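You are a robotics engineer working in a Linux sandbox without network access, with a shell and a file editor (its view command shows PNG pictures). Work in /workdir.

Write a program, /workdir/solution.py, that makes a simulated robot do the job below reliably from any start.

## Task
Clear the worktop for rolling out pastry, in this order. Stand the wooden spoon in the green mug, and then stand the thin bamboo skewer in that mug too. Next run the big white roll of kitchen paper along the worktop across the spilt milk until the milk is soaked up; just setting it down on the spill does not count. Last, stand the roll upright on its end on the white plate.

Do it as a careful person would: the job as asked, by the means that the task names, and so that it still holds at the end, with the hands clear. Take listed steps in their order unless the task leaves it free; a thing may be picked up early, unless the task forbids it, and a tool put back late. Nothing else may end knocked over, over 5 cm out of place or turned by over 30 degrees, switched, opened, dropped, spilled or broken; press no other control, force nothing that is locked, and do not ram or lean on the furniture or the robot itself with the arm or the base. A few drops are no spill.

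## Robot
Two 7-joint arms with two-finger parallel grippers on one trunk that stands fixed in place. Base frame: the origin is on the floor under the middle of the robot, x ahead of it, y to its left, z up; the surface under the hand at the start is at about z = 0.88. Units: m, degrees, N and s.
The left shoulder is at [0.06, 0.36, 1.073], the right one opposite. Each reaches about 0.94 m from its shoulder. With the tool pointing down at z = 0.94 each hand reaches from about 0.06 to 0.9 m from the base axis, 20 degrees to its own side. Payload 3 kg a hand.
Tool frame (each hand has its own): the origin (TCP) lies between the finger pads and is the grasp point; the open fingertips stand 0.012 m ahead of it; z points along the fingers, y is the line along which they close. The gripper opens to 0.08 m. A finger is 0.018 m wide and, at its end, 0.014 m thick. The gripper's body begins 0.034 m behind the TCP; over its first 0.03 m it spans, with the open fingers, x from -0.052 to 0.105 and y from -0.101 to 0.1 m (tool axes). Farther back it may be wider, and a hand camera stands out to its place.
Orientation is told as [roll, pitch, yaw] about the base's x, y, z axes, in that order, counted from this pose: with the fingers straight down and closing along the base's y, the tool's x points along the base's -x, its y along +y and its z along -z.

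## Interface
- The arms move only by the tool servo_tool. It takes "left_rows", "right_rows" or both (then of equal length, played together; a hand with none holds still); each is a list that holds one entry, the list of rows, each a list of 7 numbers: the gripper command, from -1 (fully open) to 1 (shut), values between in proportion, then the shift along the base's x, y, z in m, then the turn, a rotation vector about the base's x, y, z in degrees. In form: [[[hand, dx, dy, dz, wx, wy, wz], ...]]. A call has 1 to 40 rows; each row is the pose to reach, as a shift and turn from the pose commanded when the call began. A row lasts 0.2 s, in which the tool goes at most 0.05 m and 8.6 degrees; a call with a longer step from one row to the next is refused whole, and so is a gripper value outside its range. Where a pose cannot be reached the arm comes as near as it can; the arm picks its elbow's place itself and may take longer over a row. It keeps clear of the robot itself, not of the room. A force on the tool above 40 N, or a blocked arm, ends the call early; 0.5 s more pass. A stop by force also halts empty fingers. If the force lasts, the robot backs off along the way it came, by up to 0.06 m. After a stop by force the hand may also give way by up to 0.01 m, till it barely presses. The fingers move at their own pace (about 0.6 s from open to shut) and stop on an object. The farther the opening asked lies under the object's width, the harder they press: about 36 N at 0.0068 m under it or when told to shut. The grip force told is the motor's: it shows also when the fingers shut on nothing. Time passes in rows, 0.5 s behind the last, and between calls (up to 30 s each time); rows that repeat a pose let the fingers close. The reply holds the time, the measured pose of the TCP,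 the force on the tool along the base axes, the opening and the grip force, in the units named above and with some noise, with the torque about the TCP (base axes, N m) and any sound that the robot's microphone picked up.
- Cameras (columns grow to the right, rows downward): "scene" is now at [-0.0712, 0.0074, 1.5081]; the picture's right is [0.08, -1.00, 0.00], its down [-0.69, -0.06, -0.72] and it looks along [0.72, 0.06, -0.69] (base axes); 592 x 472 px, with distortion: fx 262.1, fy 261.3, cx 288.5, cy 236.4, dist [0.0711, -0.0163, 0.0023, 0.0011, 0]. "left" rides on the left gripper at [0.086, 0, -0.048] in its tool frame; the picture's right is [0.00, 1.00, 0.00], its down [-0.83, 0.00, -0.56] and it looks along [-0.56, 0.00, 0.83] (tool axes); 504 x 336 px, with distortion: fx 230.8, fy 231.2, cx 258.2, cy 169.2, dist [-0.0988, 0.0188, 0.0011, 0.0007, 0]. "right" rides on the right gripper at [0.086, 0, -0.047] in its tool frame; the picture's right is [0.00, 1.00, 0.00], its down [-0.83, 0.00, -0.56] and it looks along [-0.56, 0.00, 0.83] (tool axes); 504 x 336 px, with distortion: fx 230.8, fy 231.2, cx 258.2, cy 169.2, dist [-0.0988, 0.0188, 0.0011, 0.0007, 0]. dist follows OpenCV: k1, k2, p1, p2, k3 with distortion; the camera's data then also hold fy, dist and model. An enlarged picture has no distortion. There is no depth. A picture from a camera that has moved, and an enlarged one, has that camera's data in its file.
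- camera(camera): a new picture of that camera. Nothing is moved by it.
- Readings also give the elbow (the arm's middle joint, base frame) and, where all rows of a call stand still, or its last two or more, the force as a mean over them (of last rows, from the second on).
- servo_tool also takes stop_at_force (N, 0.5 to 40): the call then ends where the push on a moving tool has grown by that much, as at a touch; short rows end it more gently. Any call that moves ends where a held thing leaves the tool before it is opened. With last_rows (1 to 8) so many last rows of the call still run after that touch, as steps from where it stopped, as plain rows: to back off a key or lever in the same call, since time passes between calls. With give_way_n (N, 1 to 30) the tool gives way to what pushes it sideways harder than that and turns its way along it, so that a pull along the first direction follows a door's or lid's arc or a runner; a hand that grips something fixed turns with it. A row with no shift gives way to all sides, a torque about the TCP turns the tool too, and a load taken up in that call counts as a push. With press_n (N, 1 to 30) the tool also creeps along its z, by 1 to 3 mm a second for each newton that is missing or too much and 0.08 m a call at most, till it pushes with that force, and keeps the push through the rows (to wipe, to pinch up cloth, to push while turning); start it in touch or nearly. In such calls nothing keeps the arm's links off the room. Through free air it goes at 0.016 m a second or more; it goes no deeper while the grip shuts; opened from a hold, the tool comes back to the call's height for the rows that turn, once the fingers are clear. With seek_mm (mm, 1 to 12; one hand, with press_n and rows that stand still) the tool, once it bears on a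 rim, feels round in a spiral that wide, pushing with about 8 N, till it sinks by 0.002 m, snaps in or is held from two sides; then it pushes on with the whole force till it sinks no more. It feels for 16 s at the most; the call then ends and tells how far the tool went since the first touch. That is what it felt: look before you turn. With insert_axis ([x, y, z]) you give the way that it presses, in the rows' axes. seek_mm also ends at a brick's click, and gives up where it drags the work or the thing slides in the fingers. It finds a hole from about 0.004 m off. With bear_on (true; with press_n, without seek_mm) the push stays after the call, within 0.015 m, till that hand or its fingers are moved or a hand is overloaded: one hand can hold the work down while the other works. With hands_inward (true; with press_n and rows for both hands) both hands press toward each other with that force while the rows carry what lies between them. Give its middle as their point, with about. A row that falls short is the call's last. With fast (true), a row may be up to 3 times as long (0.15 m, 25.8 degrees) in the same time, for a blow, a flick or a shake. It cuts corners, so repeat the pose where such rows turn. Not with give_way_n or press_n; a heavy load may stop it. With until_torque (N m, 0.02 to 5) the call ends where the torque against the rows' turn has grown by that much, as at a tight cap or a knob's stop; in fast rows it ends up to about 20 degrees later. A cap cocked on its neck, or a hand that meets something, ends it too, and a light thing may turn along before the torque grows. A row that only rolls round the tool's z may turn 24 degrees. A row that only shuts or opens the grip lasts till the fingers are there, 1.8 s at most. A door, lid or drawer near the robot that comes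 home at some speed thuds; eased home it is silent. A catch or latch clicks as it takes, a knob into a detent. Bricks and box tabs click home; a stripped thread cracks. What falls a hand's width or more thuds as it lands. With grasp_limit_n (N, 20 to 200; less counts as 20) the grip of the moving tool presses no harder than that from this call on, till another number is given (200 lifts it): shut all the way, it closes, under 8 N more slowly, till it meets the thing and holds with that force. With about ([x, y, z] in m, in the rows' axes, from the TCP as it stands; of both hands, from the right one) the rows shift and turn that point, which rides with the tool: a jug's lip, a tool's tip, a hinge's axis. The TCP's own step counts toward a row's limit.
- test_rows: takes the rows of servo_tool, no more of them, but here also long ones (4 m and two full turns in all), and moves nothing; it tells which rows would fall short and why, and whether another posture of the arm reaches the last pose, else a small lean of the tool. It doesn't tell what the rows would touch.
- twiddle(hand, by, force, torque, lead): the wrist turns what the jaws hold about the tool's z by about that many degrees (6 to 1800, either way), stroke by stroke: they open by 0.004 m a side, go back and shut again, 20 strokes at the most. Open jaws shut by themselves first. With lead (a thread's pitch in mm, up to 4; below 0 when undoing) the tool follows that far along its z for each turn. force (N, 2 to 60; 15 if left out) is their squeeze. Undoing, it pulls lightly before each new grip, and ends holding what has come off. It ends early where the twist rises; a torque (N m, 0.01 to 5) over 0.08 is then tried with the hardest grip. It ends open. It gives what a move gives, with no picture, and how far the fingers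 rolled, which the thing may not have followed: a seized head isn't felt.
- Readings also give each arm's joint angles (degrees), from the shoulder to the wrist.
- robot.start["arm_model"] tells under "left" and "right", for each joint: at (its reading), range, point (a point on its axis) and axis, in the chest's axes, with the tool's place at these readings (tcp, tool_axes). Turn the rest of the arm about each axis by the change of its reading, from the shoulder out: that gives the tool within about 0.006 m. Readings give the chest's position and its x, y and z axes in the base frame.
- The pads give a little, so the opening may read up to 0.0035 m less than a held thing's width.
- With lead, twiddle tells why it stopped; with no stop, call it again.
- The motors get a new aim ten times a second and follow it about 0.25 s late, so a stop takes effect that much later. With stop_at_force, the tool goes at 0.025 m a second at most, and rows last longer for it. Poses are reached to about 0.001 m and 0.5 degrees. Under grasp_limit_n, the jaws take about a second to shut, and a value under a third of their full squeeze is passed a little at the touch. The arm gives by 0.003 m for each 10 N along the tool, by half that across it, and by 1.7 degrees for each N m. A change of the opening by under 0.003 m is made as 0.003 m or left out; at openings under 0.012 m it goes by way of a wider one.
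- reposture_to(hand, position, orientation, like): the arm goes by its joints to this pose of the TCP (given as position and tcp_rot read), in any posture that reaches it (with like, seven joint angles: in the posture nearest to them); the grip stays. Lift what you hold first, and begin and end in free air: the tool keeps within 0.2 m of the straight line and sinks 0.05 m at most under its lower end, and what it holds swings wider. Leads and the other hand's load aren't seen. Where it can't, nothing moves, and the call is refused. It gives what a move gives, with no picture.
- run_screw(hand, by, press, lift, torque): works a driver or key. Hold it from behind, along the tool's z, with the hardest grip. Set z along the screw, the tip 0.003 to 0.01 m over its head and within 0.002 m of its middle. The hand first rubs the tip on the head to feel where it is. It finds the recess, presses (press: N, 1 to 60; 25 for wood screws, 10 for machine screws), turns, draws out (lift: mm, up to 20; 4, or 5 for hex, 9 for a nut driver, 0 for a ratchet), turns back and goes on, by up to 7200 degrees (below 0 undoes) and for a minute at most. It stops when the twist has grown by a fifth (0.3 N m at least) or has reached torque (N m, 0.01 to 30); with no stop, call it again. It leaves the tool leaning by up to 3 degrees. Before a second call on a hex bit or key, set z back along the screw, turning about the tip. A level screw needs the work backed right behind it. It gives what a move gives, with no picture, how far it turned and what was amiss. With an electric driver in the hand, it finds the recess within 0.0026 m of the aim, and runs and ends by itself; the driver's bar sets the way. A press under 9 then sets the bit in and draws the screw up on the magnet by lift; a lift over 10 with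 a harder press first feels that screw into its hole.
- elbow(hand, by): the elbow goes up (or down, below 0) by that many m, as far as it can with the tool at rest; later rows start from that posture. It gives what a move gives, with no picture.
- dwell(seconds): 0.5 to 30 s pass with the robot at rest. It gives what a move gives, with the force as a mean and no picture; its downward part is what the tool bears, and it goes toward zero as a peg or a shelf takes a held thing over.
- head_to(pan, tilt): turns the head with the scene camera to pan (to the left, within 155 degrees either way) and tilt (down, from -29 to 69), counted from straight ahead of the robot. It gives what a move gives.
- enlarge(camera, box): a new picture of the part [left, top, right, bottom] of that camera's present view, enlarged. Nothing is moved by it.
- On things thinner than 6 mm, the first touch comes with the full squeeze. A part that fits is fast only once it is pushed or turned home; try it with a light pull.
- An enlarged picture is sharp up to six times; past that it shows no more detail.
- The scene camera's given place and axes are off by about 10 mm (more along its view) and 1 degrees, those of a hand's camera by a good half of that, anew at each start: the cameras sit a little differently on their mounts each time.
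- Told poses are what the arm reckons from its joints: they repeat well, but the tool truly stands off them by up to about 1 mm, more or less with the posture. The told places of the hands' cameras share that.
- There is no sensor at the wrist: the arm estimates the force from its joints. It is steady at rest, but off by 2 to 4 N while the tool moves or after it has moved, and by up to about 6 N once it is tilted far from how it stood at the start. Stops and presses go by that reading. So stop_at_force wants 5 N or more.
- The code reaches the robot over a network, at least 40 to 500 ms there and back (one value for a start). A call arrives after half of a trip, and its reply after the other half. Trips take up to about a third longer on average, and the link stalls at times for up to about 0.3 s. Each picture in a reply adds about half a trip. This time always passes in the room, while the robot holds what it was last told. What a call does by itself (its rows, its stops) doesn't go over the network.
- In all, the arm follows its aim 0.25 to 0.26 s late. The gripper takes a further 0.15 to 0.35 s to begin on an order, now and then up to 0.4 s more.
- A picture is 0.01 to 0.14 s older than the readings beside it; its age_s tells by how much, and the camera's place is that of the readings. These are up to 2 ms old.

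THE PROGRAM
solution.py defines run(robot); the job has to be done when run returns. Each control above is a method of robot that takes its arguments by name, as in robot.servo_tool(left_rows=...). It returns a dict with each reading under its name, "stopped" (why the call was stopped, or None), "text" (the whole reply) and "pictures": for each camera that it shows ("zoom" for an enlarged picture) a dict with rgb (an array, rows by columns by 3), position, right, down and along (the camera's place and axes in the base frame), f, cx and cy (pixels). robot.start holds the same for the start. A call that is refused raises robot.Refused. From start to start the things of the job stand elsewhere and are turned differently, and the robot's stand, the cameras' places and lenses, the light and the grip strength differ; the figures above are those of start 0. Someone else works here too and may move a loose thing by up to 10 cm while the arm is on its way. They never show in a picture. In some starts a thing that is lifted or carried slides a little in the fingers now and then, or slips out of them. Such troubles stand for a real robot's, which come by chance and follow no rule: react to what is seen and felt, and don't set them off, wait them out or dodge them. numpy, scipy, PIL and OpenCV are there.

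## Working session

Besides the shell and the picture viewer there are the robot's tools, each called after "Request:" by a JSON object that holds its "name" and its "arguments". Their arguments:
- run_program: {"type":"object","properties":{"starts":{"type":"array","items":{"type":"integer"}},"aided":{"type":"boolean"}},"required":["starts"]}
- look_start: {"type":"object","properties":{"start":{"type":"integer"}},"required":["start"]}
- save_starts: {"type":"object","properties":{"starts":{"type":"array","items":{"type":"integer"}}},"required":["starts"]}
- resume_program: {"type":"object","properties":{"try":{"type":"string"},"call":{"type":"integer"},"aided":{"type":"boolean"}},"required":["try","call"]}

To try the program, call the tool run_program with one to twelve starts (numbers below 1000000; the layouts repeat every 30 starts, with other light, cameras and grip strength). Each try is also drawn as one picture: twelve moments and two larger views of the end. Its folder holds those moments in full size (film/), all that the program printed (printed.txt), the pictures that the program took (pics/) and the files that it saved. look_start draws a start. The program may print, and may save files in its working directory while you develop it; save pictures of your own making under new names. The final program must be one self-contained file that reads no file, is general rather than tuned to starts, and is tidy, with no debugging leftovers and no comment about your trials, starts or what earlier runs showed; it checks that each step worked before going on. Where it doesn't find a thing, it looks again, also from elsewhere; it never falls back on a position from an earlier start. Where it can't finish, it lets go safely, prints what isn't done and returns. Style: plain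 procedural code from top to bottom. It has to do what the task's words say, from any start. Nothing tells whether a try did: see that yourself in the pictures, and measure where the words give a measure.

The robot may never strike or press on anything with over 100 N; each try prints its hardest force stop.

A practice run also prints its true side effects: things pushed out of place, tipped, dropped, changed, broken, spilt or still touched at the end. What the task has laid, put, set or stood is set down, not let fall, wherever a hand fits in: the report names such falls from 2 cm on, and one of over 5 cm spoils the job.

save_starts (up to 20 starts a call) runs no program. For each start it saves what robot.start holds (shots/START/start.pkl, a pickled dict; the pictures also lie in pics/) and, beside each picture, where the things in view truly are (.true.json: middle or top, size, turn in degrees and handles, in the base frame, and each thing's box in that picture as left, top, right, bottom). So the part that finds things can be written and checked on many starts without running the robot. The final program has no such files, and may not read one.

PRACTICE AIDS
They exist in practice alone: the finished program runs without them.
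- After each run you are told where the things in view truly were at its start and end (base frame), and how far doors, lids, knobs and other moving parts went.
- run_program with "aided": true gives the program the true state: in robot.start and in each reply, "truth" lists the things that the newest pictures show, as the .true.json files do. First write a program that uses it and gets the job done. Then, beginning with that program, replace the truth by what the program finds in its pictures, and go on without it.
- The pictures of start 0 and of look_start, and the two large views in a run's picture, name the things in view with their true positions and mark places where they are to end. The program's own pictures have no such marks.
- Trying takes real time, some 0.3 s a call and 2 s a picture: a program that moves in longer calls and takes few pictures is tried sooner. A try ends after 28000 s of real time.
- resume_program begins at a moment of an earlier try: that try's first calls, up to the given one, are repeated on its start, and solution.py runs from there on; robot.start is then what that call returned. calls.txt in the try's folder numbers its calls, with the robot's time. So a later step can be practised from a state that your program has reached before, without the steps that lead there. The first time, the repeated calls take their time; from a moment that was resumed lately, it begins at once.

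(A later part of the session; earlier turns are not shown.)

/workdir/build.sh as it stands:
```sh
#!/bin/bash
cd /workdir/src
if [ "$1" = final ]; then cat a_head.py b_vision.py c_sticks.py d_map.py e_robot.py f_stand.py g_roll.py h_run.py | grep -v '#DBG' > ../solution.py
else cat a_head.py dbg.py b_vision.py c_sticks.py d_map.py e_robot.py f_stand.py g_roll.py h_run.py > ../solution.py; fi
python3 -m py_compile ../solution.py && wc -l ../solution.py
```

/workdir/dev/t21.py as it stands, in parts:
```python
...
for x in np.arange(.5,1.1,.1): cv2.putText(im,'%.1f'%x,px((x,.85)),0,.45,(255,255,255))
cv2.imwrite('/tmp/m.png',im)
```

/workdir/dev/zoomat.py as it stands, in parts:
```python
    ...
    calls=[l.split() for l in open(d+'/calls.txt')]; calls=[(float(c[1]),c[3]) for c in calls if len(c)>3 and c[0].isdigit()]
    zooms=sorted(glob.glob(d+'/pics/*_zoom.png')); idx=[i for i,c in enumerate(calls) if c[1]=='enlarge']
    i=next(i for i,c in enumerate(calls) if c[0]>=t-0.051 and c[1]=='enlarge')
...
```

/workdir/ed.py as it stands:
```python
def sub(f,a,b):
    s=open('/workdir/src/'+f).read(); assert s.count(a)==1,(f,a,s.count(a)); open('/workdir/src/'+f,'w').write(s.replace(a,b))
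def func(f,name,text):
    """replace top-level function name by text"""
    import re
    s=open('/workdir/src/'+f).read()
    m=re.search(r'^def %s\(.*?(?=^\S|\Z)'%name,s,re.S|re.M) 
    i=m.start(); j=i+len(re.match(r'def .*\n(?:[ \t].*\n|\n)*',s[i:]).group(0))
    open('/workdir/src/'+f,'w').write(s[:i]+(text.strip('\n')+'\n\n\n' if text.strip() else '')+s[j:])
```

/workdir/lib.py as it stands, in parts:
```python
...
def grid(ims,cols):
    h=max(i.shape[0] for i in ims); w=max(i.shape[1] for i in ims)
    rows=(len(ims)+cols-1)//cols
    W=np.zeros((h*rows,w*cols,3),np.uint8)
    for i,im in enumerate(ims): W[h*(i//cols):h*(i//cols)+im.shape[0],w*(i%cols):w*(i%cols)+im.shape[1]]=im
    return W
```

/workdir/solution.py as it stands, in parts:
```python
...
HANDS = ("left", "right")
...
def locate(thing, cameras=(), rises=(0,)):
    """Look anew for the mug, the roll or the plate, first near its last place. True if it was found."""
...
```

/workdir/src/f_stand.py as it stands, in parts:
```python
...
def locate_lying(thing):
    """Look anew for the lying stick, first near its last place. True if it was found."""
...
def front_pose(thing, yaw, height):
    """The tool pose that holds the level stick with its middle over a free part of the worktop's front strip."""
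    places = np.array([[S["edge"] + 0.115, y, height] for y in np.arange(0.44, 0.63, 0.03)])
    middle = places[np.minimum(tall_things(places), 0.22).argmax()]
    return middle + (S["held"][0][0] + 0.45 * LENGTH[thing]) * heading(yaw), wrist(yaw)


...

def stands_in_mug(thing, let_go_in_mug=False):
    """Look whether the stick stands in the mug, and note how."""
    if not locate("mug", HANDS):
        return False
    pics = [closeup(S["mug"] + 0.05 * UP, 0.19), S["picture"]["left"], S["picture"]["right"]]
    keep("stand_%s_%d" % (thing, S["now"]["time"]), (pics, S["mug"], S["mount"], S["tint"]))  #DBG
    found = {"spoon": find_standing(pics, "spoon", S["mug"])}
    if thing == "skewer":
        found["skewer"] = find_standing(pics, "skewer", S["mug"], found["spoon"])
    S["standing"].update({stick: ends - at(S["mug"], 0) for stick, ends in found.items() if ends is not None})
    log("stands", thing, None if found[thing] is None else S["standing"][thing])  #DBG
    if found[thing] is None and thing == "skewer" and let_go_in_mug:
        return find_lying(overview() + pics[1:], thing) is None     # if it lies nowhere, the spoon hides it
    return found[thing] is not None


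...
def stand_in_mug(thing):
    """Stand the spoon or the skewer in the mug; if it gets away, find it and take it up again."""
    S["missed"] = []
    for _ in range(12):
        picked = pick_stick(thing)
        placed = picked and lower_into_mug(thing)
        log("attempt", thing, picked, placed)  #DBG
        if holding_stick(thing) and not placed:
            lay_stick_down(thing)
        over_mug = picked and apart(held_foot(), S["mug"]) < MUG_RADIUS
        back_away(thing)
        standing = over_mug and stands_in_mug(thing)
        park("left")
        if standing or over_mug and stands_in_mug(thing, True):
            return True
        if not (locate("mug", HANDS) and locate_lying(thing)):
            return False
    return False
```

Request:
{"name": "run_program", "arguments": {"starts": [0,15,27,14,19,8], "aided": true}}

```text
start 0: the program ran to its end; ended at 369 s after 208 calls; force stops 0; side effects: none; picture: runs/022_start0/film.png
truly, at the start (base frame, m): wooden spoon middle [0.739, 0.461, 0.888], turned 98.0 degrees; mug middle [0.835, 0.082, 0.927], turned 179.0 degrees; bamboo skewer middle [0.604, 0.513, 0.882], turned -86.0 degrees; kitchen roll middle [0.632, -0.077, 0.995], turned -128.0 degrees; side plate middle [0.69, -0.3, 0.89], turned -90.0 degrees
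truly, at the end (base frame, m): wooden spoon middle [0.845, 0.09, 1.012], turned 121.0 degrees; mug middle [0.799, 0.135, 0.927], turned 177.0 degrees; bamboo skewer middle [0.823, 0.101, 0.978], turned -32.0 degrees; kitchen roll middle [0.691, -0.299, 1.001], turned -128.0 degrees; side plate middle [0.69, -0.3, 0.89], turned -90.0 degrees; oven glove middle [0.657, -0.569, 0.894], turned -86.0 degrees; whisk middle [0.835, 0.56, 0.907], turned -87.0 degrees
truly, parts that move: baking cupboard drawer slides from 0 (shut) to 475 (open) mm: 0 at the start, 0 to 0 on the way, 0 at the end; oven door turns from 0 (shut) to 88 (open) degrees: -0 at the start, -0 to -0 on the way, -0 at the end
mug to [0.744 0.236 0.88 ]
The job is done.

start 15: the program ran to its end; ended at 817 s after 430 calls; force stops 0; side effects: mug was pushed out of place; picture: runs/022_start15/film.png
truly, at the start (base frame, m): wooden spoon middle [0.679, 0.53, 0.888], turned 87.0 degrees; mug middle [0.792, 0.164, 0.927], turned -77.0 degrees; bamboo skewer middle [0.594, 0.553, 0.882], turned 68.0 degrees; kitchen roll middle [0.626, -0.047, 0.995], turned -162.0 degrees; side plate middle [0.64, -0.25, 0.89], turned -90.0 degrees; loaf tin middle [0.905, -0.095, 0.915], turned 2.0 degrees; pastry brush middle [0.88, -0.195, 0.886], turned -2.0 degrees
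truly, at the end (base frame, m): wooden spoon middle [0.617, 0.602, 0.89], turned 89.0 degrees; mug middle [0.594, 0.391, 0.927], turned -75.0 degrees; bamboo skewer middle [0.608, 0.55, 0.882], turned 76.0 degrees; kitchen roll middle [0.815, -0.28, 0.995], turned -163.0 degrees; side plate middle [0.64, -0.25, 0.89], turned -90.0 degrees; oven glove middle [0.606, -0.519, 0.894], turned -86.0 degrees; teaspoon middle [0.8, 0.36, 0.887], turned -82.0 degrees; oven door middle [0.997, -0.412, 1.023], turned to -0.0 degrees (shut 0.0, open 88.0); whisk middle [0.785, 0.61, 0.907], turned -87.0 degrees
truly, parts that move: oven door turns from 0 (shut) to 88 (open) degrees: -0 at the start, -0 to -0 on the way, -0 at the end; baking cupboard drawer slides from 0 (shut) to 475 (open) mm: 0 at the start, 0 to 0 on the way, 0 at the end; oven temperature dial turns from 0 (shut) to 270 (open) degrees: 0 at the start, 0 to 0 on the way, 0 at the end; oven timer dial turns from 0 (shut) to 270 (open) degrees: 0 at the start, 0 to 0 on the way, 0 at the end; top tool cabinet drawer slides from 0 (shut) to 475 (open) mm: 0 at the start, 0 to 0 on the way, 0 at the end; kitchen scale tare button slides from 0 (shut) to 2 (open) mm: -0 at the start, -0 to -0 on the way, -0 at the end; second tool cabinet drawer slides from 0 (shut) to 475 (open) mm: 0 at the start, 0 to 0 on the way, 0 at the end
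mug to [0.592 0.408 0.88 ]
roll to [ 0.815  -0.28    1.0819]
Not done: stand the spoon in the mug; stand the skewer in the mug; soak up the milk; stand the roll on the plate

start 27: the program ran to its end; ended at 436 s after 225 calls; force stops 0; side effects: mug was pushed out of place; picture: runs/022_start27/film.png
truly, at the start (base frame, m): wooden spoon middle [0.733, 0.448, 0.888], turned 85.0 degrees; mug middle [0.817, 0.151, 0.927], turned 89.0 degrees; bamboo skewer middle [0.659, 0.436, 0.882], turned 105.0 degrees; kitchen roll middle [0.703, -0.079, 0.995], turned -68.0 degrees; side plate middle [0.659, -0.274, 0.89], turned -93.0 degrees; teaspoon middle [0.85, 0.31, 0.887], turned -82.0 degrees
truly, at the end (base frame, m): wooden spoon middle [0.81, 0.201, 1.012], turned 131.0 degrees; mug middle [0.777, 0.258, 0.927], turned 89.0 degrees; bamboo skewer middle [0.805, 0.22, 0.983], turned 101.0 degrees; kitchen roll middle [0.66, -0.273, 1.001], turned -67.0 degrees; side plate middle [0.659, -0.274, 0.89], turned -93.0 degrees; oven glove middle [0.656, -0.569, 0.894], turned -86.0 degrees; whisk middle [0.835, 0.56, 0.907], turned -87.0 degrees
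truly, parts that move: baking cupboard drawer slides from 0 (shut) to 475 (open) mm: 0 at the start, 0 to 0 on the way, 0 at the end; top tool cabinet drawer slides from 0 (shut) to 475 (open) mm: 0 at the start, 0 to 0 on the way, 0 at the end
mug to [0.78 0.24 0.88]
The job is done.

start 14: the program ran to its end; ended at 537 s after 296 calls; force stops 0; side effects: mug was pushed out of place; picture: runs/022_start14/film.png
truly, at the start (base frame, m): wooden spoon middle [0.75, 0.42, 0.888], turned -90.0 degrees; mug middle [0.826, 0.09, 0.927], turned 107.0 degrees; bamboo skewer middle [0.658, 0.448, 0.882], turned 83.0 degrees; kitchen roll middle [0.689, -0.065, 0.995], turned 83.0 degrees; side plate middle [0.69, -0.3, 0.89], turned -90.0 degrees
truly, at the end (base frame, m): wooden spoon middle [0.633, 0.254, 1.013], turned 123.0 degrees; mug middle [0.605, 0.318, 0.927], turned 107.0 degrees; bamboo skewer middle [0.64, 0.3, 0.97], turned -165.0 degrees; kitchen roll middle [0.688, -0.3, 1.001], turned 74.0 degrees; side plate middle [0.69, -0.3, 0.89], turned -90.0 degrees; oven glove middle [0.656, -0.569, 0.894], turned -86.0 degrees; whisk middle [0.835, 0.56, 0.907], turned -87.0 degrees
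truly, parts that move: baking cupboard drawer slides from 0 (shut) to 475 (open) mm: 0 at the start, 0 to 0 on the way, 0 at the end; oven door turns from 0 (shut) to 88 (open) degrees: -0 at the start, -0 to -0 on the way, -0 at the end; oven temperature dial turns from 0 (shut) to 270 (open) degrees: 0 at the start, 0 to 0 on the way, 0 at the end; oven timer dial turns from 0 (shut) to 270 (open) degrees: 0 at the start, 0 to 0 on the way, 0 at the end; top tool cabinet drawer slides from 0 (shut) to 475 (open) mm: 0 at the start, 0 to 0 on the way, 0 at the end; second tool cabinet drawer slides from 0 (shut) to 475 (open) mm: 0 at the start, 0 to 0 on the way, 0 at the end
mug to [0.612 0.3   0.88 ]
roll to [ 0.855  -0.3499  1.0828]
The job is done.

start 19: the program ran to its end; ended at 514 s after 256 calls; force stops 0; side effects: mug was pushed out of place; picture: runs/022_start19/film.png
truly, at the start (base frame, m): wooden spoon middle [0.75, 0.42, 0.888], turned -90.0 degrees; mug middle [0.818, 0.101, 0.927], turned 15.0 degrees; bamboo skewer middle [0.648, 0.467, 0.882], turned 119.0 degrees; kitchen roll middle [0.677, -0.125, 0.995], turned 1.0 degrees; side plate middle [0.69, -0.3, 0.89], turned -90.0 degrees; teaspoon middle [0.85, 0.31, 0.887], turned -82.0 degrees; whisk middle [0.835, 0.56, 0.907], turned -87.0 degrees
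truly, at the end (base frame, m): wooden spoon middle [0.652, 0.328, 1.012], turned 140.0 degrees; mug middle [0.628, 0.365, 0.927], turned 14.0 degrees; bamboo skewer middle [0.627, 0.331, 0.977], turned -15.0 degrees; kitchen roll middle [0.691, -0.3, 1.001], turned 0.0 degrees; side plate middle [0.69, -0.3, 0.89], turned -90.0 degrees; oven glove middle [0.656, -0.569, 0.894], turned -86.0 degrees; whisk middle [0.835, 0.56, 0.907], turned -87.0 degrees
truly, parts that move: baking cupboard drawer slides from 0 (shut) to 475 (open) mm: 0 at the start, 0 to 0 on the way, 0 at the end; oven door turns from 0 (shut) to 88 (open) degrees: -0 at the start, -0 to -0 on the way, -0 at the end; oven temperature dial turns from 0 (shut) to 270 (open) degrees: 0 at the start, 0 to 0 on the way, 0 at the end; oven timer dial turns from 0 (shut) to 270 (open) degrees: 0 at the start, 0 to 0 on the way, 0 at the end; top tool cabinet drawer slides from 0 (shut) to 475 (open) mm: 0 at the start, 0 to 0 on the way, 0 at the end
mug to [0.612 0.36  0.88 ]
roll to [ 0.855  -0.35    1.0824]
The job is done.

start 8: the program ran to its end; ended at 451 s after 230 calls; force stops 0; side effects: mug was pushed out of place; picture: runs/022_start8/film.png
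truly, at the start (base frame, m): wooden spoon middle [0.701, 0.517, 0.888], turned 87.0 degrees; mug middle [0.821, 0.104, 0.927], turned 176.0 degrees; bamboo skewer middle [0.624, 0.261, 0.882], turned 34.0 degrees; kitchen roll middle [0.713, -0.09, 0.995], turned 28.0 degrees; side plate middle [0.69, -0.3, 0.89], turned -90.0 degrees; loaf tin middle [0.955, -0.145, 0.915], turned 2.0 degrees; pastry brush middle [0.93, -0.245, 0.886], turned -2.0 degrees
truly, at the end (base frame, m): wooden spoon middle [0.831, 0.258, 1.012], turned 135.0 degrees; mug middle [0.778, 0.298, 0.927], turned 174.0 degrees; bamboo skewer middle [0.812, 0.265, 0.983], turned 166.0 degrees; kitchen roll middle [0.69, -0.301, 1.001], turned 27.0 degrees; side plate middle [0.69, -0.3, 0.89], turned -90.0 degrees; oven glove middle [0.657, -0.569, 0.894], turned -86.0 degrees; whisk middle [0.835, 0.56, 0.907], turned -87.0 degrees
truly, parts that move: baking cupboard drawer slides from 0 (shut) to 475 (open) mm: 0 at the start, 0 to 0 on the way, 0 at the end; top tool cabinet drawer slides from 0 (shut) to 475 (open) mm: 0 at the start, 0 to 0 on the way, 0 at the end; oven door turns from 0 (shut) to 88 (open) degrees: -0 at the start, -0 to -0 on the way, -0 at the end
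mug to [0.796 0.3   0.88 ]
The job is done.
```

```bash
cd /workdir; ./sm 022 12 | cut -c1-520; grep -h "hop\|path\|merit" runs/022_start{14,19,8}/log.txt | cut -c1-220; ./lg 022 15 100 260 | cut -c1-190 | head -30
```

```text
== 0: 64.8 OOR|67.3 OOR|74.5 OOR|252.2 sk [-0.0739 0.1354 0.253 ]|326.4 milk 3 unseen 0|326.4 milk 3 unseen 0|365.5 sk [-0.0544 -0.0042 0.2514]|
== 14: 124.8 OOR|215.2 DROP|215.2 attempt spoon False False|321.4 DROP|321.4 attempt skewer True False|385.6 sk [-0.0012 0.228 0.6124]|440.8 locate roll 12.6|440.8 milk 225 unseen 0|498.0 milk 0 unseen 0|533.6 sk [-0.5 0.9884 0.9977]|
== 15: 230.1 attempt spoon False False|283.4 attempt spoon False False|354.9 attempt spoon False False|397.1 attempt spoon False False|444.9 attempt spoon False False|490.3 attempt spoon False False|547.1 attempt spoon False False|595.5 attempt spoon False False|640.6 attempt spoon False False|712.2 attempt spoon False False|751.9 attempt spoon False False|797.1 attempt spoon False False|
== 19: 343.3 sk [-0.0324 0.1178 0.1849]|402.9 milk 270 unseen 0|467.7 milk 0 unseen 0|507.7 sk [-0. 0.0253 0.23 ]|
== 27: 184.3 attempt spoon False False|321.6 sk [-0.0203 -0.0143 0.4509]|393.0 milk 0 unseen 0|430.6 sk [-0.2264 -0.006 0.6003]|
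== 8: 280.8 sk [-0.0661 -0.0418 0.4242]|358.1 milk 4 unseen 0|403.6 milk 0 unseen 0|443.9 sk [-0.1652 -0. 0.5332]|
397.9 merit {}
415.6 path right [[0.855, -0.35], [0.856, -0.312]]
415.6 hop [ 0.632 -0.072  0.88 ]
440.8 merit {'left': np.int64(1411), 'right': np.int64(1390)}
457.5 path left [[0.622, -0.08], [0.704, 0.128], [0.632, 0.144], [0.728, 0.032], [0.608, 0.048], [0.744, 0.128], [0.632, 0.136], [0.632, 0.16], [0.792, 0.072], [0.632, -0.072]]
357.0 merit {}
376.4 path right [[0.855, -0.351], [0.856, -0.312]]
376.4 hop [ 0.632 -0.1    0.88 ]
402.9 merit {'left': np.int64(1692), 'right': np.int64(1674)}
423.1 path left [[0.631, -0.101], [0.704, 0.136], [0.608, 0.056], [0.728, 0.032], [0.648, 0.16], [0.744, 0.12], [0.72, 0.0], [0.624, 0.088], [0.608, 0.048], [0.632, -0.104]]
294.8 merit {'right': np.int64(1634)}
314.0 path right [[0.712, -0.089], [0.664, 0.152], [0.616, 0.032], [0.728, 0.072], [0.656, 0.168], [0.72, 0.04], [0.704, 0.112], [0.648, 0.176], [0.648, 0.032], [0.632, -0.096]]
358.1 merit {'left': np.int64(26), 'right': np.int64(0)}
378.6 path left [[0.63, -0.097], [0.736, 0.136], [0.632, -0.096]]
105.4 locate roll [ 0.6267 -0.048 1.11 ] 0.9
125.3 r [0.7824,-0.2978,1.0821] [0.1,-0.3,-61.0] F [1.8,1.3,2.0] op 0.029 36.0 q [6,34,-2,69,1,77,66] stopped in row 11 (right hand): FORCE 
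137.3 REARRANGED
187.1 survey {'mug': ([0.5917,0.4087,0.975 ]),'roll': ([ 0.8151,-0.2808, 1.11 ]),'plate': ([ 0.6403,-0.2506, 0.9 ]),'spoon': ([[0.6707,0.3843,0.887 ], [0.6905,0.6817,0.887 ]]),'skewer': ([[0
187.1 DONE survey
209.8 lying spoon [[0.6713 0.387 0.887 ] [0.6876 0.6846 0.887 ]]
215.9 low look [[0.6748 0.4323 0.887 ] [0.6883 0.73 0.887 ]] (np.float64(0.12399999999999983),0)
220.3 l [0.6806,0.5611,0.8952] [-5.6,-2.1,87.3] F [1.4,2.3,0.5] op 0.0263 0.0 q [-16,28,-2,109,2,37,68] stopped in row 7 (left hand): FORCE 
222.0 l [0.6806,0.5611,0.8952] [-5.6,-2.1,87.3] F [1.4,2.3,0.6] op 0.0263 0.1 q [-16,28,-2,109,2,37,68] stopped in row 4 (left hand): FORCE 
223.7 l [0.6806,0.561,0.8952] [-5.6,-2.1,87.3] F [1.8,2.1,0.6] op 0.0263 0.2 q [-16,28,-2,109,2,37,68] stopped in row 5 (left hand): FORCE 
230.1 attempt spoon False False
235.9 l [0.6206,0.6312,0.8968] [-0.1,-0.3,82.3] F [1.8,0.6,1.0] op 0.0099 36.0 q [-20,25,-6,111,3,43,54] stopped in row 13 (left hand): FORCE 
247.3 locate mug [0.5919 0.4087 0.975 ] 0.3
247.3 lying spoon [[0.6019 0.4599 0.887 ] [0.6403 0.7554 0.887 ]]
257.9 lying spoon [[0.6019 0.4593 0.887 ] [0.6401 0.7548 0.887 ]]
```

View /workdir/runs/022_start15/film.png

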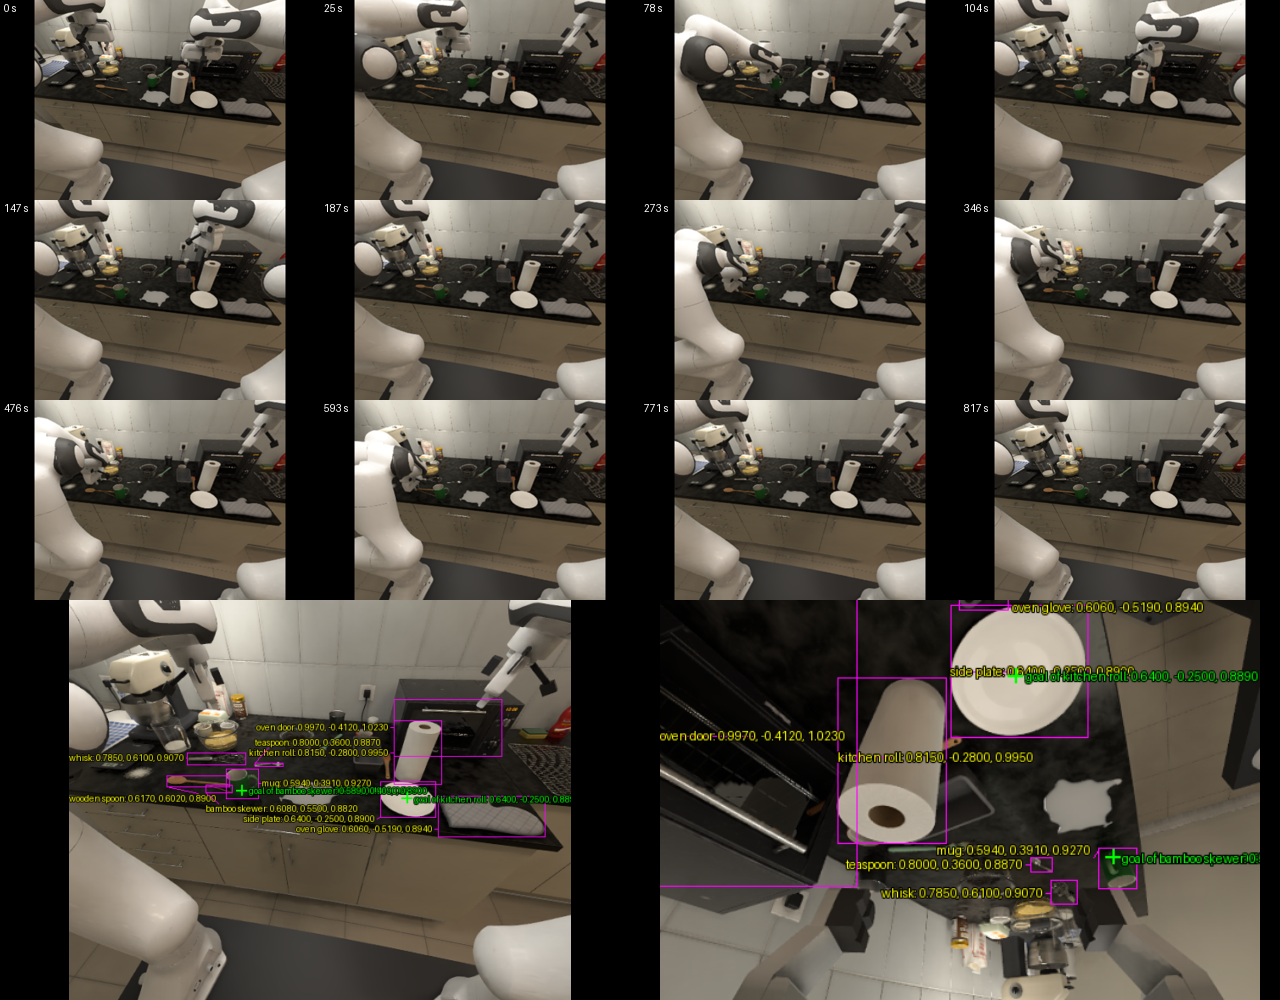

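```bash
cd /workdir; python3 - <<'EOF'
from ed import *
sub('f_stand.py','np.arange(0.44, 0.63, 0.03)','np.arange(0.44, 0.69, 0.03)')
EOF
./build.sh
```

```text
1304 ../solution.py
```

Request:
{"name": "run_program", "arguments": {"starts": [125,137,138,139,140,141,142,143,144,145,146,155]}}

```text
start 125: the program ran to its end; ended at 303 s after 180 calls; force stops 0; side effects: none; picture: runs/023_start125/film.png
truly, at the start (base frame, m): wooden spoon middle [0.693, 0.371, 0.888], turned 93.0 degrees; mug middle [0.883, 0.032, 0.927], turned 5.0 degrees; bamboo skewer middle [0.599, 0.507, 0.882], turned -82.0 degrees; kitchen roll middle [0.663, -0.071, 0.995], turned -150.0 degrees; side plate middle [0.662, -0.292, 0.89], turned -8.0 degrees
truly, at the end (base frame, m): wooden spoon middle [0.892, -0.013, 1.012], turned 120.0 degrees; mug middle [0.883, 0.032, 0.927], turned 5.0 degrees; bamboo skewer middle [0.87, -0.003, 0.978], turned -34.0 degrees; kitchen roll middle [0.664, -0.292, 1.001], turned -155.0 degrees; side plate middle [0.662, -0.292, 0.89], turned -8.0 degrees; oven glove middle [0.656, -0.569, 0.894], turned -86.0 degrees; whisk middle [0.835, 0.56, 0.907], turned -87.0 degrees
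truly, parts that move: baking cupboard drawer slides from 0 (shut) to 475 (open) mm: 0 at the start, 0 to 0 on the way, 0 at the end; oven door turns from 0 (shut) to 88 (open) degrees: -0 at the start, -0 to -0 on the way, -0 at the end
The job is done.

start 137: the program ran to its end; ended at 374 s after 208 calls; force stops 0; side effects: none; picture: runs/023_start137/film.png
truly, at the start (base frame, m): wooden spoon middle [0.719, 0.57, 0.888], turned 85.0 degrees; mug middle [0.835, 0.097, 0.927], turned 166.0 degrees; bamboo skewer middle [0.667, 0.213, 0.882], turned 2.0 degrees; kitchen roll middle [0.711, -0.127, 0.995], turned -7.0 degrees; side plate middle [0.69, -0.35, 0.89], turned -90.0 degrees; teaspoon middle [0.85, 0.26, 0.887], turned -82.0 degrees
truly, at the end (base frame, m): wooden spoon middle [0.876, 0.047, 1.012], turned 120.0 degrees; mug middle [0.835, 0.097, 0.927], turned 166.0 degrees; bamboo skewer middle [0.854, 0.059, 0.977], turned 138.0 degrees; kitchen roll middle [0.689, -0.351, 1.001], turned -7.0 degrees; side plate middle [0.69, -0.35, 0.89], turned -90.0 degrees; whisk middle [0.835, 0.51, 0.907], turned -87.0 degrees
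truly, parts that move: top tool cabinet drawer slides from 0 (shut) to 475 (open) mm: 0 at the start, 0 to 0 on the way, 0 at the end; baking cupboard drawer slides from 0 (shut) to 475 (open) mm: 0 at the start, 0 to 0 on the way, 0 at the end; kitchen scale tare button slides from 0 (shut) to 2 (open) mm: -0 at the start, -0 to -0 on the way, -0 at the end; second tool cabinet drawer slides from 0 (shut) to 475 (open) mm: 0 at the start, 0 to 0 on the way, 0 at the end; oven door turns from 0 (shut) to 88 (open) degrees: -0 at the start, -0 to -0 on the way, -0 at the end
The job is done.

start 138: the program ran to its end; ended at 290 s after 167 calls; force stops 0; side effects: none; picture: runs/023_start138/film.png
truly, at the start (base frame, m): wooden spoon middle [0.696, 0.312, 0.888], turned 90.0 degrees; mug middle [0.888, -0.01, 0.927], turned -89.0 degrees; bamboo skewer middle [0.598, 0.41, 0.882], turned 66.0 degrees; kitchen roll middle [0.605, -0.112, 0.995], turned 28.0 degrees; side plate middle [0.69, -0.35, 0.89], turned -90.0 degrees
truly, at the end (base frame, m): wooden spoon middle [0.92, -0.032, 1.012], turned 127.0 degrees; mug middle [0.888, -0.01, 0.927], turned -89.0 degrees; bamboo skewer middle [0.894, -0.024, 0.973], turned 135.0 degrees; kitchen roll middle [0.691, -0.35, 1.001], turned 28.0 degrees; side plate middle [0.69, -0.35, 0.89], turned -90.0 degrees; whisk middle [0.835, 0.51, 0.907], turned -87.0 degrees
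truly, parts that move: baking cupboard drawer slides from 0 (shut) to 475 (open) mm: 0 at the start, 0 to 0 on the way, 0 at the end; oven door turns from 0 (shut) to 88 (open) degrees: -0 at the start, -0 to -0 on the way, -0 at the end
The job is done.

start 139: the program ran to its end; ended at 325 s after 166 calls; force stops 0; side effects: none; picture: runs/023_start139/film.png
truly, at the start (base frame, m): wooden spoon middle [0.75, 0.42, 0.888], turned -90.0 degrees; mug middle [0.818, 0.101, 0.927], turned 15.0 degrees; bamboo skewer middle [0.648, 0.467, 0.882], turned 119.0 degrees; kitchen roll middle [0.677, -0.125, 0.995], turned 1.0 degrees; side plate middle [0.69, -0.3, 0.89], turned -90.0 degrees
truly, at the end (base frame, m): wooden spoon middle [0.826, 0.051, 1.012], turned 121.0 degrees; mug middle [0.818, 0.102, 0.927], turned 15.0 degrees; bamboo skewer middle [0.827, 0.075, 0.978], turned 93.0 degrees; kitchen roll middle [0.691, -0.3, 1.001], turned 1.0 degrees; side plate middle [0.69, -0.3, 0.89], turned -90.0 degrees; oven glove middle [0.656, -0.569, 0.894], turned -86.0 degrees; whisk middle [0.835, 0.56, 0.907], turned -87.0 degrees
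truly, parts that move: baking cupboard drawer slides from 0 (shut) to 475 (open) mm: 0 at the start, 0 to 0 on the way, 0 at the end; top tool cabinet drawer slides from 0 (shut) to 475 (open) mm: 0 at the start, 0 to 0 on the way, 0 at the end; oven door turns from 0 (shut) to 88 (open) degrees: -0 at the start, -0 to -0 on the way, -0 at the end
The job is done.

start 140: the program ran to its end; ended at 350 s after 189 calls; force stops 0; side effects: none; picture: runs/023_start140/film.png
truly, at the start (base frame, m): wooden spoon middle [0.699, 0.305, 0.888], turned -81.0 degrees; mug middle [0.84, 0.152, 0.927], turned -90.0 degrees; bamboo skewer middle [0.592, 0.375, 0.882], turned 72.0 degrees; kitchen roll middle [0.732, -0.085, 0.995], turned -113.0 degrees; side plate middle [0.627, -0.279, 0.89], turned -180.0 degrees; teaspoon middle [0.85, 0.31, 0.887], turned -82.0 degrees; loaf tin middle [0.955, -0.145, 0.915], turned 2.0 degrees; pastry brush middle [0.93, -0.245, 0.886], turned -2.0 degrees
truly, at the end (base frame, m): wooden spoon middle [0.867, 0.126, 1.012], turned 124.0 degrees; mug middle [0.84, 0.152, 0.927], turned -90.0 degrees; bamboo skewer middle [0.865, 0.145, 0.983], turned 90.0 degrees; kitchen roll middle [0.627, -0.28, 1.001], turned -111.0 degrees; side plate middle [0.627, -0.279, 0.89], turned -180.0 degrees; oven glove middle [0.657, -0.569, 0.894], turned -86.0 degrees; whisk middle [0.835, 0.56, 0.907], turned -87.0 degrees
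truly, parts that move: baking cupboard drawer slides from 0 (shut) to 475 (open) mm: 0 at the start, 0 to 0 on the way, 0 at the end
The job is done.

start 141: the program ran to its end; ended at 321 s after 159 calls; force stops 0; side effects: none; picture: runs/023_start141/film.png
truly, at the start (base frame, m): wooden spoon middle [0.648, 0.399, 0.888], turned 84.0 degrees; mug middle [0.79, 0.186, 0.927], turned -5.0 degrees; bamboo skewer middle [0.573, 0.378, 0.882], turned 89.0 degrees; kitchen roll middle [0.668, -0.017, 0.995], turned -101.0 degrees; side plate middle [0.637, -0.227, 0.89], turned -3.0 degrees; loaf tin middle [0.905, -0.095, 0.915], turned 2.0 degrees
truly, at the end (base frame, m): wooden spoon middle [0.8, 0.144, 1.012], turned 124.0 degrees; mug middle [0.79, 0.186, 0.927], turned -5.0 degrees; bamboo skewer middle [0.8, 0.168, 0.978], turned 98.0 degrees; kitchen roll middle [0.636, -0.227, 1.001], turned -100.0 degrees; side plate middle [0.637, -0.227, 0.89], turned -3.0 degrees; oven glove middle [0.607, -0.519, 0.894], turned -86.0 degrees; teaspoon middle [0.8, 0.36, 0.887], turned -82.0 degrees; oven door middle [0.997, -0.411, 1.023], turned to -0.0 degrees (shut 0.0, open 88.0); whisk middle [0.785, 0.61, 0.907], turned -87.0 degrees
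truly, parts that move: oven door turns from 0 (shut) to 88 (open) degrees: -0 at the start, -0 to -0 on the way, -0 at the end; baking cupboard drawer slides from 0 (shut) to 475 (open) mm: 0 at the start, 0 to 0 on the way, 0 at the end
The job is done.

start 142: the program ran to its end; ended at 287 s after 170 calls; force stops 0; side effects: none; picture: runs/023_start142/film.png
truly, at the start (base frame, m): wooden spoon middle [0.685, 0.457, 0.888], turned -89.0 degrees; mug middle [0.781, -0.022, 0.927], turned 147.0 degrees; bamboo skewer middle [0.624, 0.235, 0.882], turned -81.0 degrees; kitchen roll middle [0.614, -0.118, 0.995], turned -175.0 degrees; side plate middle [0.604, -0.315, 0.89], turned -82.0 degrees
truly, at the end (base frame, m): wooden spoon middle [0.816, -0.08, 1.012], turned 112.0 degrees; mug middle [0.781, -0.022, 0.927], turned 148.0 degrees; bamboo skewer middle [0.794, -0.064, 0.976], turned 129.0 degrees; kitchen roll middle [0.603, -0.315, 1.001], turned -175.0 degrees; side plate middle [0.604, -0.315, 0.89], turned -82.0 degrees; whisk middle [0.785, 0.51, 0.907], turned -87.0 degrees; oven door middle [0.997, -0.511, 1.023], turned to -0.0 degrees (shut 0.0, open 88.0); teaspoon middle [0.8, 0.26, 0.887], turned -82.0 degrees
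truly, parts that move: oven door turns from 0 (shut) to 88 (open) degrees: -0 at the start, -0 to -0 on the way, -0 at the end; top tool cabinet drawer slides from 0 (shut) to 475 (open) mm: 0 at the start, 0 to 0 on the way, 0 at the end; baking cupboard drawer slides from 0 (shut) to 475 (open) mm: 0 at the start, 0 to 0 on the way, 0 at the end; second tool cabinet drawer slides from 0 (shut) to 475 (open) mm: 0 at the start, 0 to 0 on the way, 0 at the end
The job is done.

start 143: the program ran to its end; ended at 340 s after 204 calls; force stops 0; side effects: none; picture: runs/023_start143/film.png
truly, at the start (base frame, m): wooden spoon middle [0.598, 0.62, 0.888], turned -132.0 degrees; mug middle [0.769, 0.115, 0.927], turned -71.0 degrees; bamboo skewer middle [0.624, 0.264, 0.882], turned -83.0 degrees; kitchen roll middle [0.666, -0.061, 0.995], turned -68.0 degrees; side plate middle [0.64, -0.3, 0.89], turned -90.0 degrees; loaf tin middle [0.905, -0.145, 0.915], turned 2.0 degrees
truly, at the end (base frame, m): wooden spoon middle [0.791, 0.089, 1.012], turned 122.0 degrees; mug middle [0.769, 0.115, 0.927], turned -71.0 degrees; bamboo skewer middle [0.766, 0.099, 0.974], turned -47.0 degrees; kitchen roll middle [0.64, -0.301, 1.001], turned -68.0 degrees; side plate middle [0.64, -0.3, 0.89], turned -90.0 degrees; whisk middle [0.785, 0.56, 0.907], turned -87.0 degrees; teaspoon middle [0.8, 0.31, 0.887], turned -82.0 degrees; oven door middle [0.997, -0.461, 1.023], turned to -0.0 degrees (shut 0.0, open 88.0); oven glove middle [0.607, -0.569, 0.894], turned -86.0 degrees
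truly, parts that move: oven door turns from 0 (shut) to 88 (open) degrees: -0 at the start, -0 to -0 on the way, -0 at the end; top tool cabinet drawer slides from 0 (shut) to 475 (open) mm: 0 at the start, 0 to 0 on the way, 0 at the end; second tool cabinet drawer slides from 0 (shut) to 475 (open) mm: 0 at the start, 0 to 0 on the way, 0 at the end; kitchen scale tare button slides from 0 (shut) to 2 (open) mm: -0 at the start, -0 to -0 on the way, -0 at the end; baking cupboard drawer slides from 0 (shut) to 475 (open) mm: 0 at the start, 0 to 0 on the way, 0 at the end
The job is done.

start 144: the program ran to its end; ended at 341 s after 170 calls; force stops 0; side effects: none; picture: runs/023_start144/film.png
truly, at the start (base frame, m): wooden spoon middle [0.605, 0.322, 0.888], turned -69.0 degrees; mug middle [0.806, 0.082, 0.927], turned 82.0 degrees; bamboo skewer middle [0.696, 0.297, 0.882], turned 97.0 degrees; kitchen roll middle [0.649, -0.166, 0.995], turned 5.0 degrees; side plate middle [0.69, -0.35, 0.89], turned -90.0 degrees
truly, at the end (base frame, m): wooden spoon middle [0.829, 0.019, 1.012], turned 118.0 degrees; mug middle [0.806, 0.082, 0.927], turned 82.0 degrees; bamboo skewer middle [0.813, 0.03, 0.984], turned 154.0 degrees; kitchen roll middle [0.691, -0.35, 1.001], turned 3.0 degrees; side plate middle [0.69, -0.35, 0.89], turned -90.0 degrees; whisk middle [0.835, 0.51, 0.907], turned -87.0 degrees
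truly, parts that move: baking cupboard drawer slides from 0 (shut) to 475 (open) mm: 0 at the start, 0 to 0 on the way, 0 at the end; oven door turns from 0 (shut) to 88 (open) degrees: -0 at the start, -0 to -0 on the way, -0 at the end
The job is done.

start 145: the program ran to its end; ended at 296 s after 174 calls; force stops 0; side effects: none; picture: runs/023_start145/film.png
truly, at the start (base frame, m): wooden spoon middle [0.721, 0.32, 0.888], turned 102.0 degrees; mug middle [0.812, 0.064, 0.927], turned -60.0 degrees; bamboo skewer middle [0.628, 0.337, 0.882], turned -77.0 degrees; kitchen roll middle [0.703, -0.127, 0.995], turned 146.0 degrees; side plate middle [0.696, -0.341, 0.89], turned -179.0 degrees
truly, at the end (base frame, m): wooden spoon middle [0.829, 0.035, 1.012], turned 119.0 degrees; mug middle [0.812, 0.064, 0.927], turned -60.0 degrees; bamboo skewer middle [0.804, 0.046, 0.975], turned -48.0 degrees; kitchen roll middle [0.695, -0.341, 1.001], turned 147.0 degrees; side plate middle [0.696, -0.341, 0.89], turned -179.0 degrees; whisk middle [0.835, 0.51, 0.907], turned -87.0 degrees
truly, parts that move: baking cupboard drawer slides from 0 (shut) to 475 (open) mm: 0 at the start, 0 to 0 on the way, 0 at the end; oven door turns from 0 (shut) to 88 (open) degrees: -0 at the start, -0 to -0 on the way, -0 at the end
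The job is done.

start 146: the program ran to its end; ended at 269 s after 161 calls; force stops 0; side effects: none; picture: runs/023_start146/film.png
truly, at the start (base frame, m): wooden spoon middle [0.669, 0.328, 0.888], turned -93.0 degrees; mug middle [0.779, 0.098, 0.927], turned -167.0 degrees; bamboo skewer middle [0.564, 0.328, 0.882], turned -61.0 degrees; kitchen roll middle [0.623, -0.123, 0.995], turned 173.0 degrees; side plate middle [0.64, -0.3, 0.89], turned -90.0 degrees; teaspoon middle [0.8, 0.31, 0.887], turned -82.0 degrees; small glass bowl middle [0.95, 0.2, 0.925], turned -90.0 degrees; pastry brush middle [0.88, -0.245, 0.886], turned -2.0 degrees; loaf tin middle [0.905, -0.145, 0.915], turned 2.0 degrees
truly, at the end (base frame, m): wooden spoon middle [0.821, 0.056, 1.012], turned 119.0 degrees; mug middle [0.779, 0.098, 0.927], turned -167.0 degrees; bamboo skewer middle [0.822, 0.08, 0.978], turned 91.0 degrees; kitchen roll middle [0.641, -0.299, 1.001], turned 172.0 degrees; side plate middle [0.64, -0.3, 0.89], turned -90.0 degrees; whisk middle [0.785, 0.56, 0.907], turned -87.0 degrees; teaspoon middle [0.8, 0.31, 0.887], turned -82.0 degrees; oven door middle [0.997, -0.462, 1.023], turned to -0.0 degrees (shut 0.0, open 88.0); oven glove middle [0.606, -0.569, 0.894], turned -86.0 degrees
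truly, parts that move: oven door turns from 0 (shut) to 88 (open) degrees: -0 at the start, -0 to -0 on the way, -0 at the end; baking cupboard drawer slides from 0 (shut) to 475 (open) mm: 0 at the start, 0 to 0 on the way, 0 at the end
The job is done.

start 155: the program ran to its end; ended at 259 s after 166 calls; force stops 0; side effects: none; picture: runs/023_start155/film.png
truly, at the start (base frame, m): wooden spoon middle [0.693, 0.371, 0.888], turned 93.0 degrees; mug middle [0.883, 0.032, 0.927], turned 5.0 degrees; bamboo skewer middle [0.599, 0.507, 0.882], turned -82.0 degrees; kitchen roll middle [0.663, -0.071, 0.995], turned -150.0 degrees; side plate middle [0.662, -0.292, 0.89], turned -8.0 degrees
truly, at the end (base frame, m): wooden spoon middle [0.884, -0.018, 1.012], turned 115.0 degrees; mug middle [0.883, 0.032, 0.927], turned 5.0 degrees; bamboo skewer middle [0.887, 0.009, 0.976], turned -86.0 degrees; kitchen roll middle [0.662, -0.293, 1.001], turned -153.0 degrees; side plate middle [0.662, -0.292, 0.89], turned -8.0 degrees; oven glove middle [0.656, -0.569, 0.894], turned -86.0 degrees; whisk middle [0.835, 0.56, 0.907], turned -87.0 degrees
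truly, parts that move: baking cupboard drawer slides from 0 (shut) to 475 (open) mm: 0 at the start, 0 to 0 on the way, 0 at the end
The job is done.
```

```bash
cd /workdir; ./sm 023 10 | sed -E 's/[0-9.]+ sk \[[^]]*\]\|//g' | cut -c1-300; cat > dev/ends.py <<'EOF'
import sys,glob,cv2,numpy as np,json
sys.path.insert(0,'/workdir')
from lib import grid
ims=[]
for d in sorted(glob.glob(f'/workdir/runs/{sys.argv[1]}_start*')):
    f=sorted(glob.glob(d+'/pics/*_zoom.png'))
    last=[g for g in f if True][-1]
    im=cv2.imread(last); s=330/max(im.shape[:2]); im=cv2.resize(im,None,fx=s,fy=s,interpolation=cv2.INTER_AREA)
    cv2.putText(im,d.split('start')[-1],(3,14),0,.5,(0,255,255),1); ims.append(im)
cv2.imwrite('/tmp/m.png',grid(ims,4))
EOF
ls runs/023_start125/film | head -30
```

```text
== 125: 78.4 DROP|78.4 attempt spoon False False|264.9 milk 0 unseen 0|
== 137: 84.6 DROP|84.6 attempt spoon False False|121.9 DROP|121.9 attempt spoon False False|329.5 milk 0 unseen 0|368.2 stands skewer None|
== 138: 249.9 milk 0 unseen 0|
== 139: 276.0 milk 0 unseen 0|316.6 stands skewer None|
== 140: 259.9 milk 3 unseen 0|304.3 milk 0 unseen 0|
== 141: 272.0 milk 0 unseen 0|
== 142: 248.6 milk 0 unseen 0|283.2 stands skewer None|
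== 143: 78.1 DROP|78.1 attempt spoon False False|178.9 DROP|178.9 attempt skewer False False|299.5 milk 0 unseen 0|335.6 stands skewer None|
== 144: 291.2 milk 0 unseen 0|
== 145: 255.8 milk 0 unseen 0|292.1 stands skewer None|
== 146: 230.8 milk 0 unseen 0|265.8 stands skewer None|
== 155: 159.2 stands skewer None|169.9 stands skewer None|222.6 milk 0 unseen 0|256.5 stands skewer None|
00_0s.png
01_17s.png
02_37s.png
03_69s.png
04_88s.png
05_110s.png
06_126s.png
07_157s.png
08_185s.png
09_223s.png
10_265s.png
11_303s.png
```

```bash
cd /workdir; python3 - <<'EOF'
from ed import *
sub('f_stand.py','''        if standing or over_mug and stands_in_mug(thing, True):
            return True
        if not (locate("mug", HANDS) and locate_lying(thing)):
            return False
''','''        if standing or over_mug and stands_in_mug(thing, placed):
            return True
        if not (locate("mug", HANDS) and locate_lying(thing)):
            return over_mug and stands_in_mug(thing, True)
''')
sub('f_stand.py','''def stands_in_mug(thing, let_go_in_mug=False):''','''def stands_in_mug(thing, may_be_hidden=False):''')
sub('f_stand.py','''thing == "skewer" and let_go_in_mug:''','''thing == "skewer" and may_be_hidden:''')
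EOF
./build.sh final; awk 'length>120{print FNR": "$0}' solution.py; grep -n "DBG\|log(\"\|trace(\|keep(\|pickle\|truth\|start [0-9]" solution.py; grep -n "#" solution.py | grep -v "# -----"; sed -n '/^# -* the roll$/,$p' solution.py | sed -n 60,135p
```

```text
1268 ../solution.py
6:# Sizes of the things (m).
7:TOP = 0.88                  # height of the worktop
12:SHAFT = 0.0085              # half the width of the spoon's handle, with its blur in a picture
13:WORK_AREA = (0.40, 1.10, -0.60, 0.85)       # x from, x to, y from, y to
20:# What the program has learnt in this run: readings, camera errors, where things were last seen.
467:            seen &= project(pic, MAP)[..., 1] < pic["cy"] + 0.25 * pic["f"]     # the fingers fill the rest
523:REACH = 0.708               # from shoulder to wrist, a little short of the stretched arm
524:CRUISE = TOP + 0.33         # at this height the fingers pass over the roll and the standing spoon
525:FINGERTIPS = 0.012          # ahead of the tool's origin
528:# Hand, place, yaw and pitch from which its camera overlooks the worktop; the last of each hand is where it waits.
736:GRIP_AT = {"spoon": 0.224, "skewer": 0.165}     # from the foot
739:AJAR = {"spoon": 0.026, "skewer": 0.016}        # opening with which the fingers come down
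740:SAG = {"spoon": 28, "skewer": 5}                # degrees by which it may droop in the fingers
741:LEAN = {"spoon": 24, "skewer": 8}               # degrees at which it is let go in the mug
742:FOOT_CLEAR = 0.025                              # an upright stick is carried with its foot so low
744:# Outlines of the gripper's body and of the fingers, in tool axes.
778:            if thing == "spoon" and crowded > 0.005:        # leaning back lifts the gripper over the utensils there
840:        if pose("left")[0][2] < TOP + FINGERTIPS + GRIP_WIDTH[thing][1] / 2:       # else a finger stands on something
1006:        return find_lying(overview() + pics[1:], thing) is None     # if it lies nowhere, the spoon hides it
1043:WALL = 0.0375               # from the roll's axis to the middle of its wall, where the fingers take it
1044:GRIP_DEPTH = 0.028          # of the tool's origin under the roll's top
1045:SOAKS = 0.05                # radius within which the roll's end surely takes up milk
1046:DROPS = 1e-4                # so much milk (m^2) counts as a few drops
1149:    if covered == 0 and apart(path[-1], rest) > 0.1:        # it is hemmed in: lift it out over what is around it
        room = np.minimum(room, off_segment(MAP, *(at(S["mug"], 0) + ends)) - (0.01 if thing == "spoon" else -0.01))
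    return np.minimum(room - ROLL_RADIUS - 0.007, MAP[..., 0] - S["edge"] - 0.05)


def straight_runs(room, start):
    """The places to which the roll can slide in a straight line."""
    goals = MAP[::2, ::2][(room > 0)[::2, ::2] & (apart(MAP[::2, ::2], start) < 0.4)]
    between = start + (goals - start)[:, None] * np.linspace(0, 1, 40)[None, :, None]
    return goals[on_map(room, between).min(1) > min(0, on_map(room, start)) - 0.002]


def resting_place(room, places):
    """Of these places, the best to leave the roll at: beside the spill, clear of things, in reach of both hands."""
    beside = np.array([S["edge"] + 0.08, MAP[S["spill"]][:, 1].min() - 0.05])
    short = sum(np.maximum(0, 0.02 - roll_reach(hand, places)) for hand in HANDS)
    return places[(apart(places, beside) + 10 * short + 3 * np.maximum(0, 0.02 - on_map(room, places))).argmin()]


def plan_strokes(hand, side):
    """Corners of a path from the roll over the milk to a resting place, and how many milky cells it covers."""
    room = np.minimum(roll_room(), roll_reach(hand, MAP, side))
    path, milk = [at(S["roll"], TOP)], MAP[grow(S["milk"], 2)]
    for _ in range(14):
        goals = straight_runs(room, path[-1])
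        if len(milk) == 0 or len(goals) == 0:
            break
        goals = goals[apart(goals, milk.mean(0)) < apart(milk, milk.mean(0)).max() + SOAKS]
        covered = np.array([off_segment(milk, path[-1], goal) < SOAKS for goal in goals]).reshape(len(goals), len(milk))
        if not covered.any():
            break
        best = (covered.sum(1) / (apart(goals, path[-1]) + 0.25)).argmax()
        path.append(goals[best])
        milk = milk[~covered[best]]
    for _ in range(3):
        goal = resting_place(room, np.vstack([path[-1], straight_runs(room, path[-1])]))
        if apart(goal, path[-1]) > 0.015:
            path.append(goal)
    return path, S["milk"].sum() - on_map(S["milk"], milk).sum()


def wipe(hand):
    """Take the roll, run it along the worktop over the milk within this hand's reach and leave it standing."""
    side = take_roll(hand)
    if side is None:
        return False
    locate("mug", [other for other in HANDS if other != hand])
    path, covered = plan_strokes(hand, side)
    room, (position, rotation) = roll_room(), pose(hand)
    rest = resting_place(room, MAP[room > 0])
    if covered == 0 and apart(path[-1], rest) > 0.1:        # it is hemmed in: lift it out over what is around it
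        path, there = [], at(rest + WALL * side, position[2])
        move(hand, (drawn_in(hand, position + 0.05 * UP, rotation), rotation), step=0.008)
        move(hand, (there + 0.05 * UP, rotation), (there + 0.02 * UP, rotation), step=0.015)
    else:
        shift(hand, 0.003 * UP, step=0.002)
    touch_down(hand, position[2] - 0.001, 0.002)
    for corner in path[1:]:
        position, rotation = pose(hand)
        goal = at(corner + WALL * side, position[2])
        if not (holding_roll(hand) and move(hand, (goal, rotation), step=0.014, level=True)):
            break
    S["roll"] = at(pose(hand)[0] - WALL * side, S["roll"][2])
    release_roll(hand)
    park(hand)
    return locate("roll", HANDS)


def look_at_milk():
    """Note what is left of the milk; a cell that no picture shows stays as it was unless the roll stands on it."""
    spill = MAP[S["spill"]]
    milky, shown = milky_cells([closeup(spill[::20], 0.03), snap("left"), snap("right")])
    S["milk"] = S["spill"] & np.where(shown, milky, S["milk"] & (apart(MAP, S["roll"]) > SOAKS))
    return S["milk"].sum() * MAP_STEP ** 2


def soak_up_milk():
```

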